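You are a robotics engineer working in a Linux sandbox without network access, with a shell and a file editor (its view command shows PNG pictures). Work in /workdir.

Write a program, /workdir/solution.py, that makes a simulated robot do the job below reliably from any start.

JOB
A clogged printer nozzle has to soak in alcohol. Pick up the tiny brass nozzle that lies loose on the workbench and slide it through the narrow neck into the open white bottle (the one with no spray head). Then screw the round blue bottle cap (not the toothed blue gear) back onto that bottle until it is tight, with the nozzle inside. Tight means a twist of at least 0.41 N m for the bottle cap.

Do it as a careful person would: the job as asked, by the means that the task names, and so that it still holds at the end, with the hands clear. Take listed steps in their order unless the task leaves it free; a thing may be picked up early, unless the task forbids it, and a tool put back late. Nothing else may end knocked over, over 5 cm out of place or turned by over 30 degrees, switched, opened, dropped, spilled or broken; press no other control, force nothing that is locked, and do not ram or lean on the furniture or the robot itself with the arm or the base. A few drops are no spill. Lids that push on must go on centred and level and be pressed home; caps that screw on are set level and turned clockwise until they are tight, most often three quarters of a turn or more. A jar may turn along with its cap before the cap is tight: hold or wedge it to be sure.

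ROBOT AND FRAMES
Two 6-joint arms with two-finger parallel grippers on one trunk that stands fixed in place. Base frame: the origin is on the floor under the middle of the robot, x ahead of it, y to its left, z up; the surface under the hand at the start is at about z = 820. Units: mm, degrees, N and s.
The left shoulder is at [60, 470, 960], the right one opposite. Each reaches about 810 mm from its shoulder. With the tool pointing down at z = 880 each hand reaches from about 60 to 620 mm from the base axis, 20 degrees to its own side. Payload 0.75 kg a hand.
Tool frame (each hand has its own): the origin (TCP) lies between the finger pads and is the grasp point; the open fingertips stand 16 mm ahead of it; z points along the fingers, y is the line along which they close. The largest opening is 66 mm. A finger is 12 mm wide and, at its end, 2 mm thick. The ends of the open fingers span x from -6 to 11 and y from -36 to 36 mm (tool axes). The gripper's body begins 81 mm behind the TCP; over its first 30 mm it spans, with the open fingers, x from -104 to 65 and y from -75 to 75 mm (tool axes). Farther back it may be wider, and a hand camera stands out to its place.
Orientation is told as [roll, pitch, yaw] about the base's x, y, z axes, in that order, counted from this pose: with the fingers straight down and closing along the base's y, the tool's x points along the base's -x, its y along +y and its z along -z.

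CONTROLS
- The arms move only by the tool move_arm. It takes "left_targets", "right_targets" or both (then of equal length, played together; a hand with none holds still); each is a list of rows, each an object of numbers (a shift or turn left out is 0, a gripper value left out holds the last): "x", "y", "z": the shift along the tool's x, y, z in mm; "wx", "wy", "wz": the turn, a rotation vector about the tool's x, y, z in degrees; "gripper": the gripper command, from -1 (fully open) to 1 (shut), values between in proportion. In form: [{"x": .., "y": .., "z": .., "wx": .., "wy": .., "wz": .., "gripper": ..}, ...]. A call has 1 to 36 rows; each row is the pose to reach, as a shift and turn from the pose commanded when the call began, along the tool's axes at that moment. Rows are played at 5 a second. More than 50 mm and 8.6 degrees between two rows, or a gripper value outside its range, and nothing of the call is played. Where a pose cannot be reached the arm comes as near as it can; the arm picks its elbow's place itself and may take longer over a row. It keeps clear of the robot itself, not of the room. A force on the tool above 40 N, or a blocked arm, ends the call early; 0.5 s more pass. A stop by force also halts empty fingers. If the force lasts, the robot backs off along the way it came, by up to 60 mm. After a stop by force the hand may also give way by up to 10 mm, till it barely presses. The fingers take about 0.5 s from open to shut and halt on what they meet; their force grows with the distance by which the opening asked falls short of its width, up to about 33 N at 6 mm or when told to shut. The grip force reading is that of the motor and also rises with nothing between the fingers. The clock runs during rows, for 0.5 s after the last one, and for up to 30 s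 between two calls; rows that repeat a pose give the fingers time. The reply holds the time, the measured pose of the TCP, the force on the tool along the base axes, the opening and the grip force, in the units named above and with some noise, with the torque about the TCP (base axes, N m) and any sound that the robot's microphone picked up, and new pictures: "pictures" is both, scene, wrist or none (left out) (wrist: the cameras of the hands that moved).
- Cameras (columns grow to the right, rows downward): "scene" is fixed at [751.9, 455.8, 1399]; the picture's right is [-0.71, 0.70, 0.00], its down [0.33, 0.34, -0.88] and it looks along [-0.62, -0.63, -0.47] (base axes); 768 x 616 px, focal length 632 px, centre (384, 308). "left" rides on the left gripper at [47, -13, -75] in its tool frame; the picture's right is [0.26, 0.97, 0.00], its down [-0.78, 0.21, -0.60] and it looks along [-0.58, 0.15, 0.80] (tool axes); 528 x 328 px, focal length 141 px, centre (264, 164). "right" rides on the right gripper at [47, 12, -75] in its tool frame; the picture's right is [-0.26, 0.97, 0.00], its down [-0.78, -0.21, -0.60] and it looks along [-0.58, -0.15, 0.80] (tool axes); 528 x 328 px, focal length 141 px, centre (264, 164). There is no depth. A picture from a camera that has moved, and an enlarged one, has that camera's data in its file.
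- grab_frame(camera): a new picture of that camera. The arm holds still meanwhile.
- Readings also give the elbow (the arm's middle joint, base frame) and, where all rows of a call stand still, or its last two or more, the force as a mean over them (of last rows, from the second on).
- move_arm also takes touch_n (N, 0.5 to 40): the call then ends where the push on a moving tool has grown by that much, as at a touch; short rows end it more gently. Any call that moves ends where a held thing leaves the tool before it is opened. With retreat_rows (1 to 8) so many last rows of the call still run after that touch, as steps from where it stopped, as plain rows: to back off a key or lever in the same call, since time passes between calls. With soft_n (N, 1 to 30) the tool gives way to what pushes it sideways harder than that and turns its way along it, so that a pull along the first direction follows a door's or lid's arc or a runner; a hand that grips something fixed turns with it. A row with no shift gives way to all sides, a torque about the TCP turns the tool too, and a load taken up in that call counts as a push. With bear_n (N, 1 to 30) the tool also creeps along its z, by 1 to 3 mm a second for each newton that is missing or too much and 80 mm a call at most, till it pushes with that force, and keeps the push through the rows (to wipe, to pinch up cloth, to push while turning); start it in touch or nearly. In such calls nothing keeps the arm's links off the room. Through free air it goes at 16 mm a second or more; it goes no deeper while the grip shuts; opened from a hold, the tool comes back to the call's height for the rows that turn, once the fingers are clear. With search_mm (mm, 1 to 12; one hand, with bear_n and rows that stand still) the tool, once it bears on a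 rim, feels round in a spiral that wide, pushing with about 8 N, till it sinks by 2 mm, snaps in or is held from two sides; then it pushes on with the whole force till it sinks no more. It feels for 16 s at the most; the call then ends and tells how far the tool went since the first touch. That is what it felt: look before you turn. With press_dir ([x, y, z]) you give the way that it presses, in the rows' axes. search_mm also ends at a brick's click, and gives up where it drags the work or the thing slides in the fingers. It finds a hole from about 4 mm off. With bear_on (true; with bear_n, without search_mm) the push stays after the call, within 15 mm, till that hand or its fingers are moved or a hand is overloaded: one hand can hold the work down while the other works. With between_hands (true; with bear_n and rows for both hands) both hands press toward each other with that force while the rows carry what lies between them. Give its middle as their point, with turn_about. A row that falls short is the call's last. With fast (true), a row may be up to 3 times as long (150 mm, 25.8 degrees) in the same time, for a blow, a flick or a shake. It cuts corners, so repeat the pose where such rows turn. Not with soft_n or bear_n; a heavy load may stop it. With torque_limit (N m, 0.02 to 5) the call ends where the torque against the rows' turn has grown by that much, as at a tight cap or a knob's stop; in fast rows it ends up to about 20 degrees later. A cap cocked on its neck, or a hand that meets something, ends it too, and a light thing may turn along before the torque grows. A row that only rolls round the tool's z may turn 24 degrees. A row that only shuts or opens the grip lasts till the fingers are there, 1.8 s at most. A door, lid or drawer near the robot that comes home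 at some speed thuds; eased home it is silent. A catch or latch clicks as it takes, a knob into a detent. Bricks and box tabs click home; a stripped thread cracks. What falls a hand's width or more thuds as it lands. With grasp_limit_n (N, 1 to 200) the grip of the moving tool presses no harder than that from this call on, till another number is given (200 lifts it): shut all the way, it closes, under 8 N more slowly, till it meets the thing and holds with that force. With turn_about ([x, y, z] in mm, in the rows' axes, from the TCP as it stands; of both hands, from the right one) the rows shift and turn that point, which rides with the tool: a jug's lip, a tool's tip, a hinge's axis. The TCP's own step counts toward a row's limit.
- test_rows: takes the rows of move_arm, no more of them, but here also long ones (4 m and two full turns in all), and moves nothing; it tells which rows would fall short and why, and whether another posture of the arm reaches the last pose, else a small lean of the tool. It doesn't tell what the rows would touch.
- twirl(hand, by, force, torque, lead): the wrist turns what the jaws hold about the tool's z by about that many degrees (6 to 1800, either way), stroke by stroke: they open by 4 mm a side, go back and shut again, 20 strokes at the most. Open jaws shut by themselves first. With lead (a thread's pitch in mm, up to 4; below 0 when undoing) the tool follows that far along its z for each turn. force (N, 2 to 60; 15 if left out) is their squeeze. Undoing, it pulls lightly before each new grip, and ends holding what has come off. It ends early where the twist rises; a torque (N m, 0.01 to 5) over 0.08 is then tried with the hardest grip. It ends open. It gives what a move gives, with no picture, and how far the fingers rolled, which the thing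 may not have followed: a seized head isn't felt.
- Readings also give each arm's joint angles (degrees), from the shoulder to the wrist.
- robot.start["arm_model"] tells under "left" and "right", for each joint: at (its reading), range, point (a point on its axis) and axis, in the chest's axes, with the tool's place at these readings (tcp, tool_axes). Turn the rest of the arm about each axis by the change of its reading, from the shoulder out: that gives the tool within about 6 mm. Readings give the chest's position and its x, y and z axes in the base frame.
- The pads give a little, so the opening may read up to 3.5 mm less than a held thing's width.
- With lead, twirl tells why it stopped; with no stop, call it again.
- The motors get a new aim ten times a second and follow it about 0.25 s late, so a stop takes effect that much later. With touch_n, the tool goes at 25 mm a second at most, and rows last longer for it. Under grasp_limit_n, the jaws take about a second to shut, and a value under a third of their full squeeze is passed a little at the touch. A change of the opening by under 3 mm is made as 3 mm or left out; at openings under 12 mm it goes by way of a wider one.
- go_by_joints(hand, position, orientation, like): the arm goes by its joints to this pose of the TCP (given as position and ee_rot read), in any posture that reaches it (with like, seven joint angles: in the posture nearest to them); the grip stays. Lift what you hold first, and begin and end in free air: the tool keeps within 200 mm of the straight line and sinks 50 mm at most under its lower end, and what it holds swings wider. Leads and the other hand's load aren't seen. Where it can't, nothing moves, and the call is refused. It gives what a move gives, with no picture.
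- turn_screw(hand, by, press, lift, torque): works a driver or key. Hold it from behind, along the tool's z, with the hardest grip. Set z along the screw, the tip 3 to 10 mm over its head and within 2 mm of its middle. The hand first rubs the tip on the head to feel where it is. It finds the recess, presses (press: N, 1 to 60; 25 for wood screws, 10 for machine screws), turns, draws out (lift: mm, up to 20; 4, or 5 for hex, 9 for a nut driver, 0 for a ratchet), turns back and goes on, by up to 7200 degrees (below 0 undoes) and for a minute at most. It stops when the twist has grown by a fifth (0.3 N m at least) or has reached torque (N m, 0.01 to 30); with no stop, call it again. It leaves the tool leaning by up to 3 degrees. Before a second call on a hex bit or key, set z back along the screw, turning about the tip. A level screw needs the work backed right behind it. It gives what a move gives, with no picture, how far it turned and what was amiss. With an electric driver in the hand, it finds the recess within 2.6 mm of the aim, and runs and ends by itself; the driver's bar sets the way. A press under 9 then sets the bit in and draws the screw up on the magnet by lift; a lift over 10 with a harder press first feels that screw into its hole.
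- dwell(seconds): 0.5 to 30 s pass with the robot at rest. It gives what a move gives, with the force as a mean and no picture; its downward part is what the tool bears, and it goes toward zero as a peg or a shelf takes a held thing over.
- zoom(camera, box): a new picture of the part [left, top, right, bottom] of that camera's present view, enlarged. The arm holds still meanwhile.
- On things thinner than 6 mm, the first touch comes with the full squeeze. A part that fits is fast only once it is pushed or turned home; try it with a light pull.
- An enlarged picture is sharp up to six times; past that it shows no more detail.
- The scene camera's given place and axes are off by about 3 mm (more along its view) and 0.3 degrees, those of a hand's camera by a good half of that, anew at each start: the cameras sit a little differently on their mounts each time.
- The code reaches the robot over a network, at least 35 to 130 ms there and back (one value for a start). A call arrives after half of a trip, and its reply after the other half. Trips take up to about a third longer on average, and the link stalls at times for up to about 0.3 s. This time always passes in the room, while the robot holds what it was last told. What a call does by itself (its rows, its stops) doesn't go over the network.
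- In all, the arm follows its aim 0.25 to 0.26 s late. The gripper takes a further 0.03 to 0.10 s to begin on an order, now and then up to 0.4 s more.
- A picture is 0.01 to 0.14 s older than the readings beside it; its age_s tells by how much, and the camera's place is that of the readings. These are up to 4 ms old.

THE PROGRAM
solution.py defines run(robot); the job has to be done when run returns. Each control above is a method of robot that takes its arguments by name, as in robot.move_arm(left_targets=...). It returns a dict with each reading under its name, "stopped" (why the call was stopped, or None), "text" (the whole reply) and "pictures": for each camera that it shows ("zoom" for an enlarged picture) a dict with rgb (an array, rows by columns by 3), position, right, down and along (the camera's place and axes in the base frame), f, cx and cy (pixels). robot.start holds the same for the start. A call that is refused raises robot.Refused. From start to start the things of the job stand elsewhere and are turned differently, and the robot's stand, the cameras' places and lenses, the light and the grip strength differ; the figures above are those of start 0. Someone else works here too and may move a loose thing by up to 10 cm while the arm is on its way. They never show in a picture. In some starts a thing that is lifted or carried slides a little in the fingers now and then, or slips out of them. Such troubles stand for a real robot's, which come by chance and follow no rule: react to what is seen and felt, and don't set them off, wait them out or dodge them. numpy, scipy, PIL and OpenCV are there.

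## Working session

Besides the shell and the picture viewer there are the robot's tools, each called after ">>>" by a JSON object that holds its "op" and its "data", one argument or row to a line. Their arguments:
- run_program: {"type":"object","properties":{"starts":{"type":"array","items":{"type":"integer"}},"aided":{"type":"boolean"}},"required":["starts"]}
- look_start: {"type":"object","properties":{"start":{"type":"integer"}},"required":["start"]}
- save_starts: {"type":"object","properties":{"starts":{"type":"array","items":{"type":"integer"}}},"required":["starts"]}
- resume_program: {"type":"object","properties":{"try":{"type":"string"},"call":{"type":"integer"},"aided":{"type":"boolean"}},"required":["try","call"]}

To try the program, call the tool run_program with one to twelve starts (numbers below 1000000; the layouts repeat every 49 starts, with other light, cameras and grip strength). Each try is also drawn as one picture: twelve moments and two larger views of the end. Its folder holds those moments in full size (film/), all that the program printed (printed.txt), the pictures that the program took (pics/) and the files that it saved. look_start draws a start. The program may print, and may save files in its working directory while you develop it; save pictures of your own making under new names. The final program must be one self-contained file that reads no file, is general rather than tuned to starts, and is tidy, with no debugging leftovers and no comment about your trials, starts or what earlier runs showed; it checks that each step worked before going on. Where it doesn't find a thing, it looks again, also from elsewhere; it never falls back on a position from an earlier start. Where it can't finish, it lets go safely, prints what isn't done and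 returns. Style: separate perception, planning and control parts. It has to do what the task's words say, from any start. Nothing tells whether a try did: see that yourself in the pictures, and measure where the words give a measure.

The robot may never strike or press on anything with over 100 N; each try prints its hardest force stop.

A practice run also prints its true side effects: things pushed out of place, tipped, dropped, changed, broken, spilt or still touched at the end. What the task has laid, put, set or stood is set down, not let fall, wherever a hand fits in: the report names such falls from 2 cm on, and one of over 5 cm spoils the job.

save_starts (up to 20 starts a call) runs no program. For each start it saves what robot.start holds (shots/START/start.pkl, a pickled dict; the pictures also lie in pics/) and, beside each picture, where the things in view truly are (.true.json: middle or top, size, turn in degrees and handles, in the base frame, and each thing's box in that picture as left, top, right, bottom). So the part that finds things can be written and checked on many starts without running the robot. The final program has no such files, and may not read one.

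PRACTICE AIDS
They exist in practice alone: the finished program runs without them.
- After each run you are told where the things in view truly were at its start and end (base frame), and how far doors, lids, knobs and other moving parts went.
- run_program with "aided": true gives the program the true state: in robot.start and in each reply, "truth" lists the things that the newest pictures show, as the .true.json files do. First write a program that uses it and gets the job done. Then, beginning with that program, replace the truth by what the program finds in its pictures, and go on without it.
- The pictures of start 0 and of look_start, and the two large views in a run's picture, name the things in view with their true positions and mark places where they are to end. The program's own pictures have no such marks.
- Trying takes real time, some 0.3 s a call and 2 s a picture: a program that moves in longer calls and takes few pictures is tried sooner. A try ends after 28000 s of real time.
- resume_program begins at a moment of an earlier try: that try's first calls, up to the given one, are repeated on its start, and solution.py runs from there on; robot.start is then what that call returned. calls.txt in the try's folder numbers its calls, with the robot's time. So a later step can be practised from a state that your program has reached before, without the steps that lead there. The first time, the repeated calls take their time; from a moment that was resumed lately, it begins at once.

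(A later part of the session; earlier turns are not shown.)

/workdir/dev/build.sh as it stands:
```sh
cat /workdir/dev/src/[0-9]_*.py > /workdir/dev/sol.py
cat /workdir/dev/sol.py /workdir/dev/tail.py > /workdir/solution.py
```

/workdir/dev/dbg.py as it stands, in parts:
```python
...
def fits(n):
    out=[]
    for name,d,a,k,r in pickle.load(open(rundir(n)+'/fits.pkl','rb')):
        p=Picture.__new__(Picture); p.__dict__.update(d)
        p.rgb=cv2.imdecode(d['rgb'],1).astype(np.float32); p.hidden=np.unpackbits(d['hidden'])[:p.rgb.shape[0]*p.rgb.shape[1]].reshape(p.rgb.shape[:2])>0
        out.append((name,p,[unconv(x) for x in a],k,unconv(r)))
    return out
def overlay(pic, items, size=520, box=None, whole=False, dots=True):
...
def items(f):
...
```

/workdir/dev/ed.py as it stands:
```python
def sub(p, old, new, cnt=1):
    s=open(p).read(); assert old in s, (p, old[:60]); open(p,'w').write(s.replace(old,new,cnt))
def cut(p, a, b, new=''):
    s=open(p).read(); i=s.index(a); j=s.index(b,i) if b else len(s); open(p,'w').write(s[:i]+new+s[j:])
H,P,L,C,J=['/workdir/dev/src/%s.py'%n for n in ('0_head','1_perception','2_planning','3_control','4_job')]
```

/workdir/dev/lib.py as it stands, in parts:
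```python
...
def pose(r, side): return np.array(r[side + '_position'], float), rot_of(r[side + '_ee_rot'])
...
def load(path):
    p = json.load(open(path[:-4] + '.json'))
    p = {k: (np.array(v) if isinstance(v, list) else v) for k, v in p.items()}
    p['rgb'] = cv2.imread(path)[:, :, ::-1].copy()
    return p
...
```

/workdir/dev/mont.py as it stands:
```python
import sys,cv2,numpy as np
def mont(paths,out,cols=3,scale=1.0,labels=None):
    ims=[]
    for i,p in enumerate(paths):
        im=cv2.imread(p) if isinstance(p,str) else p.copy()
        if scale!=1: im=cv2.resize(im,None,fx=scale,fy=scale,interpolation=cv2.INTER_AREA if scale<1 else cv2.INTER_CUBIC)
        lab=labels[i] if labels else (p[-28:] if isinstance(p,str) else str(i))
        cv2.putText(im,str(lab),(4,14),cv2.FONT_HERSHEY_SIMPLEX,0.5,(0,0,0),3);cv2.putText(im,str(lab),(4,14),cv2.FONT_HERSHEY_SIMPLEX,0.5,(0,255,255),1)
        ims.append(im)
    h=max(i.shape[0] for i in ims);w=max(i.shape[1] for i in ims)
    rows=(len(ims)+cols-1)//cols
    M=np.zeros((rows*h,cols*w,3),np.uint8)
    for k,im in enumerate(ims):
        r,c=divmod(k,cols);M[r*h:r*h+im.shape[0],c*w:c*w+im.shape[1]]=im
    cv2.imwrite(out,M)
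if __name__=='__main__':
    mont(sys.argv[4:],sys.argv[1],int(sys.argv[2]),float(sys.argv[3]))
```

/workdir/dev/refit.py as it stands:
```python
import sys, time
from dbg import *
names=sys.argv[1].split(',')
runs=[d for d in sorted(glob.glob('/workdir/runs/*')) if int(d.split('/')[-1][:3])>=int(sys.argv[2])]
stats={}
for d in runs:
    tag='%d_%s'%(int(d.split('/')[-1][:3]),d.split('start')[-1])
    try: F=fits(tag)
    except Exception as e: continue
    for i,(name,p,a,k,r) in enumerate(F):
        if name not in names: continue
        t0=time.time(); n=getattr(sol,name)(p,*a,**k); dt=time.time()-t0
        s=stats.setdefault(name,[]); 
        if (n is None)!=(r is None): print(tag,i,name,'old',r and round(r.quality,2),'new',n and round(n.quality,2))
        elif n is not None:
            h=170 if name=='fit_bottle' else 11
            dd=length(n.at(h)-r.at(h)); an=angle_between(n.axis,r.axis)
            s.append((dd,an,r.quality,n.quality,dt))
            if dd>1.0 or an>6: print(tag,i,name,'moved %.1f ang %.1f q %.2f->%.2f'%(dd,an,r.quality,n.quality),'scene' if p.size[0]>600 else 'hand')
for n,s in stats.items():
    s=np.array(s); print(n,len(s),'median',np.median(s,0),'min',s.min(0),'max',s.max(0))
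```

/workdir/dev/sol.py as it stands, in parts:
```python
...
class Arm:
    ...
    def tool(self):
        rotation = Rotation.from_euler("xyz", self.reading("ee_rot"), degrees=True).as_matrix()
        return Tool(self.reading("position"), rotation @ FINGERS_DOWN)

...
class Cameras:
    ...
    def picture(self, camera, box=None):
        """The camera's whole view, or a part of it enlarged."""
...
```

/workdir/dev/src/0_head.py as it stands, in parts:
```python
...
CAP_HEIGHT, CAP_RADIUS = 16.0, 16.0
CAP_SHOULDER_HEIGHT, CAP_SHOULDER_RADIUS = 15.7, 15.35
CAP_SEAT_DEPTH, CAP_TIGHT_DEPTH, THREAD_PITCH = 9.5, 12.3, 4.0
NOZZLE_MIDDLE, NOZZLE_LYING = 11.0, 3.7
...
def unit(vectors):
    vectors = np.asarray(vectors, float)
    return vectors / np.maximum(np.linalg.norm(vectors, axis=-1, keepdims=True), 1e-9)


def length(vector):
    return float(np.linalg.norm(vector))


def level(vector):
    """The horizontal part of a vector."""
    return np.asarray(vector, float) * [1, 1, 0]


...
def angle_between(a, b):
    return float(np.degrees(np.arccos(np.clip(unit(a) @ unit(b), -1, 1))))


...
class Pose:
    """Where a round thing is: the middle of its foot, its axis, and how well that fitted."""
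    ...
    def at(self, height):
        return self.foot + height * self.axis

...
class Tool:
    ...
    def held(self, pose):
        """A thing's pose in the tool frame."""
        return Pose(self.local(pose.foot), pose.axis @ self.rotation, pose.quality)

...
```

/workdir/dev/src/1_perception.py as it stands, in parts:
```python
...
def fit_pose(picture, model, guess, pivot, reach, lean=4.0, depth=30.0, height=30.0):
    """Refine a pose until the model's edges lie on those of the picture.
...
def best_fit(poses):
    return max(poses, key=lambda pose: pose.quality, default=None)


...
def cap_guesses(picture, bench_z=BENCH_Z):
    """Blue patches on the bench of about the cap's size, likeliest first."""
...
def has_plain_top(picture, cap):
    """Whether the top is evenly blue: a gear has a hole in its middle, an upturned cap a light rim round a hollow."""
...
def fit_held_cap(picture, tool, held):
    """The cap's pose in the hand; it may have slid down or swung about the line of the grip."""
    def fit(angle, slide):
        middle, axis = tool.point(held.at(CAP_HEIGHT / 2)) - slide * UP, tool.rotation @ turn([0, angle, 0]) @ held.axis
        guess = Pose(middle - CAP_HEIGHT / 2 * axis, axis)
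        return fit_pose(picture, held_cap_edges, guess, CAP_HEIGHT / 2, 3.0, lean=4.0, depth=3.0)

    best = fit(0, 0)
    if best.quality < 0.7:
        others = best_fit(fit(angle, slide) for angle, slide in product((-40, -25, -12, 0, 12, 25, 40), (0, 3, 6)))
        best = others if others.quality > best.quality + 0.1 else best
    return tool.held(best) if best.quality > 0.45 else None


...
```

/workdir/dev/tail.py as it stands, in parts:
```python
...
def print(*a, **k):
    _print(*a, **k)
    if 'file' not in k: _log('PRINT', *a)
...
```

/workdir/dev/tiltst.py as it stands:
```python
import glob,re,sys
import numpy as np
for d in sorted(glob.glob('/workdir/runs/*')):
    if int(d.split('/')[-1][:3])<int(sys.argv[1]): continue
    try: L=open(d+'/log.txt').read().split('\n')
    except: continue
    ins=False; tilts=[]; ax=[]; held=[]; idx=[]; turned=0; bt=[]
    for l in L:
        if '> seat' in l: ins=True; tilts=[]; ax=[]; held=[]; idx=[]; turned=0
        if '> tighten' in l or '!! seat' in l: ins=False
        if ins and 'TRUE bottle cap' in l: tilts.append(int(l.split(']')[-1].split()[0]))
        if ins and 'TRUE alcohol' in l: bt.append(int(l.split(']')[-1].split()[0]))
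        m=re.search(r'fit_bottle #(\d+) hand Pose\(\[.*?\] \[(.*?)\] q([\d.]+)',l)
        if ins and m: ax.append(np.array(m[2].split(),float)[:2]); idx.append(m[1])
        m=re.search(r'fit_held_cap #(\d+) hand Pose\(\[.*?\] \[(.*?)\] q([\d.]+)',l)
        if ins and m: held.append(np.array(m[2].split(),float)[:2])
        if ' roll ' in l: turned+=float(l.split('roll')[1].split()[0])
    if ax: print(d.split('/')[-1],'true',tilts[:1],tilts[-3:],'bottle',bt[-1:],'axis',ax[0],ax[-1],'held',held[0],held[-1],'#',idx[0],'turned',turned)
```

```bash
cd /workdir/dev && time python capcal.py; python tiltst.py 33; python -c "
import json
for t in json.load(open('/workdir/shots/0/pics/000_scene.true.json'))['things']:
    if 'cap' in t['name'] or 'alcohol' in t['name']: print(t)"
```

```text
(15, 16, 16, 16)
    before 35 mean [ 0.57  0.13 -9.8  -0.74 -0.28 -2.04  3.    0.88] sd [0.77 0.87 1.46 0.46 0.5  0.84 0.53 0.06]
    after  35 mean [ 0.21 -0.01  9.81 -3.93 -0.65  3.3   0.71  0.88] sd [0.19 0.11 0.29 0.85 0.42 1.34 0.74 0.05]
(15.7, 15.6, 16, 16)
    before 35 mean [ 0.41  0.12 -9.87  1.7   0.29 -1.08  3.    0.85] sd [0.78 0.88 1.45 0.62 0.71 0.38 0.53 0.06]
    after  35 mean [-0.07 -0.01  9.93 -1.43 -0.24  0.98  0.71  0.87] sd [0.17 0.14 0.25 0.81 0.63 0.84 0.74 0.04]
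(15.7, 15.3, 16, 16)
    before 35 mean [ 0.36  0.11 -9.93  2.63  0.57 -0.07  3.    0.85] sd [0.77 0.88 1.46 0.94 0.94 0.64 0.53 0.06]
    after  35 mean [-0.17 -0.03  9.94 -0.36  0.15  0.17  0.71  0.86] sd [0.12 0.15 0.26 0.6  0.85 0.93 0.74 0.04]
(16, 15, 16, 16)
    before 35 mean [ 0.39  0.15 -9.94  2.25  0.39  0.29  3.    0.82] sd [0.71 0.89 1.42 2.76 1.37 2.07 0.53 0.06]
    after  35 mean [-0.27  0.01  9.93  0.96  0.2   0.87  0.71  0.85] sd [0.11 0.17 0.27 0.62 1.2  0.91 0.74 0.04]
(15.7, 15.3, 16, 15.7)
    before 35 mean [  0.59   0.2  -10.66   2.4    0.73   0.     3.     0.86] sd [0.77 0.88 1.48 1.55 0.78 0.6  0.53 0.05]
    after  35 mean [ 0.03  0.08  9.24 -0.35  0.17  0.19  0.71  0.87] sd [0.13 0.15 0.24 0.56 0.88 0.94 0.74 0.04]
(16, 15, 16, 15.7)
    before 35 mean [  0.64   0.23 -10.69   2.     0.76   0.35   3.     0.82] sd [0.77 0.9  1.53 3.4  1.11 2.55 0.53 0.06]
    after  35 mean [-0.07  0.03  9.24  0.91  0.95  0.98  0.71  0.85] sd [0.12 0.17 0.25 0.63 0.98 0.83 0.74 0.04]
(15, 16, 16.5, 16)
    before 35 mean [-0.36 -0.03 -8.85  0.85  0.03 -1.78  3.    0.86] sd [0.79 0.89 1.46 0.67 0.66 0.54 0.53 0.05]
    after  35 mean [-0.8  -0.18 10.9  -2.29 -0.31  1.79  0.71  0.86] sd [0.21 0.14 0.32 0.91 0.52 0.9  0.74 0.04]
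(15.7, 15.3, 16.3, 16)
    before 35 mean [-0.12  0.04 -9.35  2.66  0.79  0.45  3.    0.83] sd [0.75 0.86 1.46 2.93 1.16 2.4  0.53 0.06]
    after  35 mean [-0.6  -0.08 10.36  0.58  0.43  1.17  0.71  0.82] sd [0.57 0.23 0.61 2.47 1.05 2.09 0.74 0.05]
033_start100 true [3] [3, 3, 1] bottle [0] axis [-0.6  1.4] [-0.5  1.3] held [-0.7 -0.5] [-4.2 -1.5] # 51 turned 265.0
033_start101 true [1] [2, 2, 0] bottle [0] axis [ 1.7 -0.4] [ 2.4 -0.6] held [-1.2 -1.2] [-3.4 -1.3] # 100 turned 260.0
033_start76 true [6] [3, 2, 0] bottle [0] axis [-2.7  2.3] [-2.5  2. ] held [-1. -0.] [-3.1 -1.2] # 53 turned 270.0
033_start77 true [1] [2, 2, 1] bottle [0] axis [ 0.2 -0.3] [-0.  -0.7] held [-2.9 -0.9] [-4.7 -1.3] # 61 turned 270.0
033_start78 true [1] [3, 2, 1] bottle [0] axis [ 1.2 -0.2] [ 1.4 -0.3] held [-1.  -0.5] [-3.9 -0.9] # 70 turned 265.0
033_start79 true [5] [3, 3, 0] bottle [0] axis [-2.2 -0.4] [-2.  -0.3] held [-0.6 -1.9] [-3.4 -1.5] # 72 turned 275.0
033_start80 true [3] [3, 4, 0] bottle [0] axis [-0.6  0.5] [-0.7  0.1] held [-0.6 -0.6] [-4.  -0.9] # 58 turned 260.0
033_start81 true [3] [3, 3, 0] bottle [0] axis [-0.2 -0.7] [-0.2 -0.8] held [-0.5 -0.4] [-3.4 -1.4] # 60 turned 265.0
033_start82 true [8] [6, 7, 6] bottle [0] axis [ 2.1 -1.5] [ 2.3 -1. ] held [-16.5  -1.6] [-16.4  -2.2] # 75 turned 285.0
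033_start83 true [5] [3, 3, 1] bottle [0] axis [-1.9 -0.1] [-1.6 -0.6] held [-1.5 -0.4] [-4.3 -0.3] # 68 turned 265.0
033_start98 true [8] [3, 3, 1] bottle [1] axis [-5.2  2.6] [-5.2  2.2] held [-0.5 -0.8] [-2.9 -1.3] # 52 turned 270.0
033_start99 true [2] [3, 3, 1] bottle [0] axis [0.3 1. ] [0.5 0.8] held [-1.1 -0. ] [-4.2 -0.7] # 51 turned 265.0
034_start102 true [3] [3, 3, 0] bottle [0] axis [-0.3 -0.4] [ 0.  -0.4] held [-0.6 -1.2] [-3.5 -1.8] # 51 turned 275.0
034_start103 true [3] [2, 2, 1] bottle [0] axis [ 4.7 -0.5] [ 4.6 -1. ] held [-3.6 -0.5] [-4.9 -1. ] # 63 turned 265.0
034_start104 true [2] [2, 2, 1] bottle [1] axis [ 2.1 -0.8] [ 2.3 -1.4] held [-2.5 -0.5] [-4.1 -1. ] # 49 turned 260.0
034_start105 true [6] [3, 3, 0] bottle [0] axis [-2.   4.4] [-1.9  4.2] held [-2.2 -1.1] [-4.1 -1.1] # 62 turned 265.0
034_start106 true [2] [3, 3, 0] bottle [0] axis [ 2.  -1.2] [ 1.8 -1.3] held [-0.4 -0.6] [-4.1 -1.2] # 84 turned 265.0
034_start107 true [4] [3, 3, 1] bottle [0] axis [-1.   2.5] [-0.8  2.5] held [-1.1 -1.2] [-4.3 -1.6] # 48 turned 265.0
034_start108 true [5] [3, 3, 1] bottle [0] axis [-1.7  0.3] [-1.5  0.4] held [-0.2 -1.4] [-2.6 -1.5] # 78 turned 265.0
034_start109 true [13] [8, 9, 8] bottle [0] axis [ 5.9 -4.8] [ 6.1 -4.9] held [-20.3   0.1] [-20.7  -0.4] # 52 turned 260.0
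034_start110 true [2] [4, 3, 1] bottle [0] axis [ 1.1 -0.3] [ 1.1 -0.7] held [-0.3 -0.5] [-2.9 -1.8] # 67 turned 270.0
034_start111 true [3] [3, 4, 0] bottle [0] axis [-0.5  2. ] [-0.3  1.9] held [-0.2 -1.2] [-3.8 -1.3] # 49 turned 265.0
034_start112 true [4] [3, 3, 0] bottle [0] axis [-0.  -1.9] [ 0.2 -2.3] held [-1.  -0.2] [-3.6  0.2] # 46 turned 260.0
034_start113 true [4] [4, 5, 4] bottle [0] axis [-0.4 -0.1] [-0.4 -0.4] held [-0.7 -0.5] [ 0.4 -0.9] # 50 turned 520.0
{'name': 'alcohol bottle', 'centre': [284.0, 102.0, 909.0], 'size': [66.0, 66.0, 178.0], 'yaw': -74.0, 'tilt': 0, 'foot_top_z': [820.0, 998.0], 'box': [423, 373, 483, 516]}
real	1m53.923s
user	1m52.459s
sys	0m1.536s
```

```bash
cd /workdir/dev && cat > t6.py <<'E'
from dbg import *
import os
D=[]
for d in sorted(glob.glob('/workdir/runs/03[234]_*')):
    n=os.path.basename(d); key='%d_%s'%(int(n[:3]),n.split('start')[1])
    for i,f in enumerate(fits(key)):
        if f[0]=='fit_cap': D.append((key,i,f))
def fit_cap2(picture, guess, within):
    for start in cap_guesses(picture, guess.foot[2]):
        if length(start.foot - guess.foot) > within + 8: continue
        feet = start.foot + np.outer([0, 0.08, -0.08, 0.16, -0.16], start.at(CAP_HEIGHT / 2) - picture.eye)
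        best=None
        for foot in feet:
            fit=fit_pose(picture, sol.cap_edges, Pose(foot, guess.axis), CAP_HEIGHT / 2, 5.0, lean=3.0, height=8.0)
            if best is None or fit.quality>best.quality: best=fit
            if best.quality>0.9: break
        if best.quality>0.6 and has_plain_top(picture,best): return best
for h,r in [(15,16),(15.7,15.7),(15.7,15.35)]:
    sol.CAP_SHOULDER_HEIGHT,sol.CAP_SHOULDER_RADIUS=h,r
    for fn in (sol.fit_cap,fit_cap2):
        q=[];lost=[];ax=[];dz=[]
        for key,i,(name,p,a,k,r0) in D:
            n=fn(p,*a)
            if n is None:
                if r0 is not None: lost.append((key,i))
                continue
            if p.size[0]>600:
                s=unit(level(p.eye-n.foot)); ax.append(n.axis@s*57.3); dz.append(n.foot[2]-820)
            else: q.append(n.quality)
        q=np.array(q)
        print(h,r,fn.__name__,'hand q',np.percentile(q,[0,5,25,50]),'n',len(q),'lost',lost,'scene lean %.1f sd %.1f z %.1f sd %.1f n %d'%(np.mean(ax),np.std(ax),np.mean(dz),np.std(dz),len(ax)))
E
time python t6.py
```

```text
15 16 fit_cap hand q [0.61 0.79 0.91 0.95] n 261 lost [] scene lean -1.2 sd 1.0 z -2.1 sd 2.1 n 25
15 16 fit_cap2 hand q [0.61 0.8  0.92 0.95] n 261 lost [] scene lean -1.2 sd 1.0 z -2.1 sd 2.1 n 25
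15.7 15.7 fit_cap hand q [0.65 0.86 0.95 0.97] n 260 lost [('34_108', 21)] scene lean -0.4 sd 0.6 z -4.1 sd 2.2 n 26
15.7 15.7 fit_cap2 hand q [0.65 0.87 0.95 0.97] n 261 lost [] scene lean -0.4 sd 0.6 z -4.1 sd 2.2 n 26
15.7 15.35 fit_cap hand q [0.64 0.84 0.95 0.97] n 259 lost [('33_99', 28), ('34_108', 21)] scene lean -0.1 sd 0.6 z -3.7 sd 1.9 n 26
15.7 15.35 fit_cap2 hand q [0.67 0.84 0.95 0.97] n 260 lost [('33_99', 28)] scene lean -0.1 sd 0.6 z -3.7 sd 1.9 n 26
real	3m39.889s
user	3m36.999s
sys	0m2.677s
```

```bash
cd /workdir/dev && python - <<'E'
from ed import *
sub(H,"CAP_SHOULDER_HEIGHT, CAP_SHOULDER_RADIUS = 15.7, 15.35\n","CAP_SHOULDER_HEIGHT, CAP_SHOULDER_RADIUS = 15.7, 15.7\n")
E
./build.sh; python refit.py fit_cap,fit_held_cap 32 > /tmp/rf.txt; awk '{ if ($0 ~ /moved/) { split($9,q,"->"); if (q[2] < q[1]-0.12 || $7>6) print } else print }' /tmp/rf.txt
```

```text
32_73 84 fit_held_cap moved 3.5 ang 40.5 q 0.86->0.86 hand
34_104 19 fit_cap old None new 0.77
34_108 21 fit_cap old 0.61 new None
fit_cap 285 median [0.42 1.67 0.95 0.97 0.09] min [0.   0.   0.62 0.65 0.06] max [11.25  3.17  1.    1.    0.23]
fit_held_cap 363 median [0.3  1.85 0.88 0.87 0.05] min [0.03 0.15 0.7  0.68 0.03] max [ 3.48 40.53  1.    1.    1.43]
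```

```bash
cd /workdir/dev && cat > t5.py <<'E'
from dbg import *
L=[('32_73',84),('33_76',66)]
ims=[];lab=[]
for tag,i in L:
    F=fits(tag); name,p,a,k,r=F[i]; n=getattr(sol,name)(p,*a,**k)
    print(a[1],r,n)
    ims.append(overlay(p,items(F[i]),420)); lab.append(tag+' old')
    ims.append(overlay(p,items((name,p,a,k,n if n else r)),420)); lab.append(tag+' new %s'%(n and round(n.quality,2)))
mont(ims,'m1.png',2,labels=lab)
E
python t5.py; grep -n -B8 -A8 "#84 " ../runs/032_start73/log.txt | cut -c1-220
```

```text
Pose(foot=array([ 1.95, -0.25, 23.94]), axis=array([-0.01, -0.01, -1.  ]), quality=0.9857142857142858) Pose(foot=array([ 1.65, -0.29, 30.5 ]), axis=array([-0.03, -0.01, -1.  ]), quality=0.8591549295774648) Pose(foot=array([-2.78, -0.  , 26.04]), axis=array([ 0.62, -0.02, -0.78]), quality=0.8571428571428571)
Pose(foot=array([ 1.7 , -0.31, 19.54]), axis=array([-0.02, -0.01, -1.  ]), quality=0.8115942028985508) Pose(foot=array([ 1.73, -0.31, 19.41]), axis=array([-0.02, -0.01, -1.  ]), quality=0.8115942028985508) Pose(foot=array([ 1.64, -0.36, 19.3 ]), axis=array([ 0.01, -0.  , -1.  ]), quality=0.7058823529411765)
305-[279.1 c238]         TRUE alcohol bottle [295.0, -22.0, 909.0] 0 -43.0
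306-[279.1 c238]      = fit_bottle #83 hand Pose([295.2 -19.1 822.8] [ 3.1  1.2 57.2] q0.81) moved [0.9 0.8 0.8]
307-[280.6 c239]      move l to [303.1 -21.1 924.4] err [-0.3  0.6  2.6] rot 0.6 w 61.5 q [ 63.  27. 121.  -2. -53.   4.]
308-[280.6 c239]    > seat
309-[280.6 c239]      = plan_seating (0.54, R[z[  0.    0.  -57.3] x[48.8 30.   0. ]])
310-[291.0 c244]        move r to [ 295.8  -32.3 1056.9] err [ 0.4 -0.4 -0.1] rot 0.2 w 30.0 q [  62.   31.   45.    0.  104. -150.]
311-[291.0 c245]         TRUE alcohol bottle [294.0, -21.0, 909.0] 0 -43.0
312-[291.0 c245]         TRUE bottle cap [301.0, -25.0, 1035.0] 3 61.0
313:[291.0 c245]      = fit_held_cap #84 hand Pose([ 1.7 -0.3 30.5] [ -1.9  -0.6 -57.3] q0.86)
314-[291.0 c245]      = fit_bottle #85 hand Pose([277.5 -24.9 821.1] [ 3.8 -0.6 57.2] q0.92) moved [-8.5  4.4  0.7]
315-[291.0 c245]        CAP-NECK [ 6.3 -4.5 28.1] tilt [-0.1 -5.5]
316-[294.9 c247]        move r to [ 291.7  -28.2 1047.1] err [ 0.6 -0.1  0.2] rot 0.5 w 30.0 q [  61.   33.   44.    4.  105. -150.]
317-[294.9 c248]         TRUE bottle cap [295.0, -20.0, 1024.0] 2 61.0
318-[294.9 c248]      = fit_held_cap #86 hand Pose([ 1.5 -0.2 30.7] [ -1.8  -0.7 -57.3] q0.79)
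319-[294.9 c248]      = fit_bottle #87 hand Pose([278.4 -26.  821.8] [ 3.7 -0.5 57.2] q0.93) moved [ 0.8 -0.8  0.7]
320-[294.9 c248]        CAP-NECK [ 0.   0.5 17.2] tilt [ 0.  -1.3]
321-[296.7 c249]        move r to [ 292.   -28.8 1040.1] err [ 0.2  0.7 -2.3] rot 0.4 w 30.0 q [  61.   33.   46.    5.  103. -150.]
```

View /workdir/dev/m1.png

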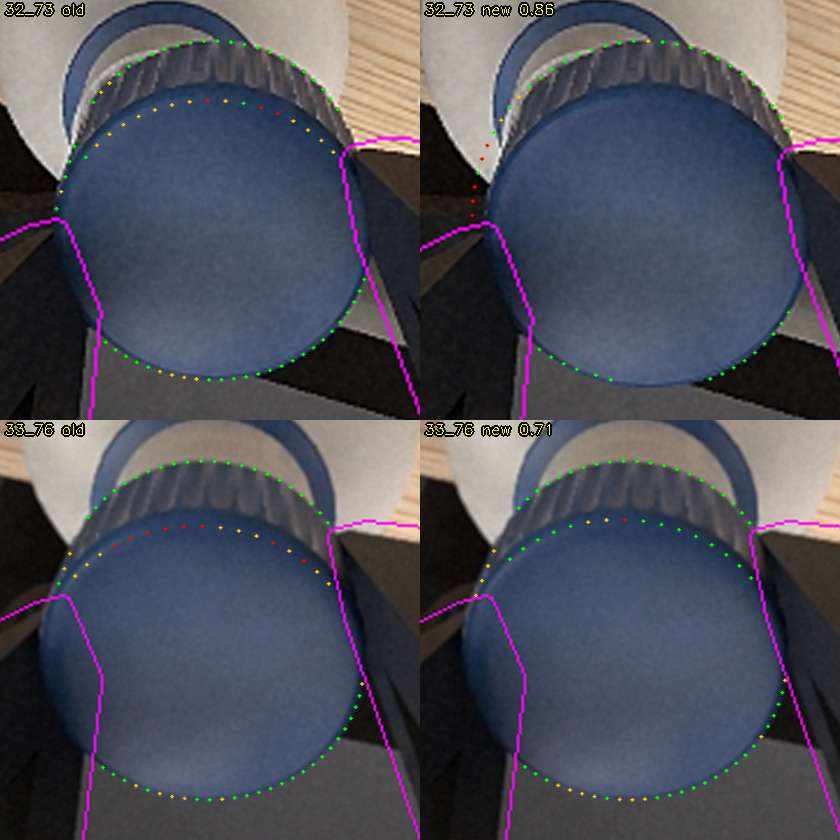

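```bash
cd /workdir/dev && python - <<'E'
from ed import *
sub(P,'''    best = fit(0, 0)
    if best.quality < 0.7:
        others = best_fit(fit(angle, slide) for angle, slide in product((-40, -25, -12, 0, 12, 25, 40), (0, 3, 6)))
        best = others if others.quality > best.quality + 0.1 else best
''','''    def merit(pose):
        """A cap swung toward the camera has few edges to explain, so it has to fit better to be believed."""
        return pose.quality - angle_between(pose.axis, tool.rotation @ held.axis) / 200

    best = fit(0, 0)
    if best.quality < 0.7:
        other = max((fit(*change) for change in product((-40, -25, -12, 0, 12, 25, 40), (0, 3, 6))), key=merit)
        best = other if merit(other) > merit(best) + 0.05 else best
''')
E
./build.sh; python refit.py fit_held_cap 27 > /tmp/rf.txt; awk '{ if ($0 ~ /moved/) { split($9,q,"->"); if (q[2] < q[1]-0.12 || $7>6 || $5>2) print } else print }' /tmp/rf.txt
cat > t7.py <<'E'
from dbg import *
import os
for d in sorted(glob.glob('/workdir/runs/0[23]*')):
    n=os.path.basename(d); key='%d_%s'%(int(n[:3]),n.split('start')[1])
    if int(n[:3])<27: continue
    try: F=fits(key)
    except Exception: continue
    for i,(name,p,a,k,r) in enumerate(F):
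        if name=='fit_held_cap' and r is not None and angle_between(r.axis,a[1].axis)>7:
            new=sol.fit_held_cap(p,*a); print(key,i,'old swing %.0f q%.2f'%(angle_between(r.axis,a[1].axis),r.quality),'new',new and '%.0f q%.2f'%(angle_between(new.axis,a[1].axis),new.quality))
E
python t7.py
```

```text
27_58 183 fit_held_cap moved 1.1 ang 1.9 q 0.99->0.74 hand
28_23 88 fit_held_cap moved 1.1 ang 10.0 q 0.78->0.70 hand
28_23 90 fit_held_cap moved 1.4 ang 11.9 q 0.79->0.68 hand
28_58 293 fit_held_cap moved 1.3 ang 0.4 q 0.77->0.64 hand
28_58 391 fit_held_cap moved 1.2 ang 10.8 q 0.78->0.87 hand
29_23 307 fit_held_cap moved 1.1 ang 0.8 q 0.90->0.75 hand
fit_held_cap 1696 median [0.29 1.84 0.87 0.87 0.05] min [0.   0.   0.68 0.64 0.03] max [ 1.4  11.89  1.    1.    1.45]
27_49 53 old swing 12 q0.86 new 12 q0.86
28_23 90 old swing 12 q0.79 new 1 q0.68
28_23 108 old swing 12 q0.80 new 12 q0.80
31_63 136 old swing 12 q0.80 new 12 q0.80
31_63 138 old swing 25 q0.89 new 25 q0.89
```

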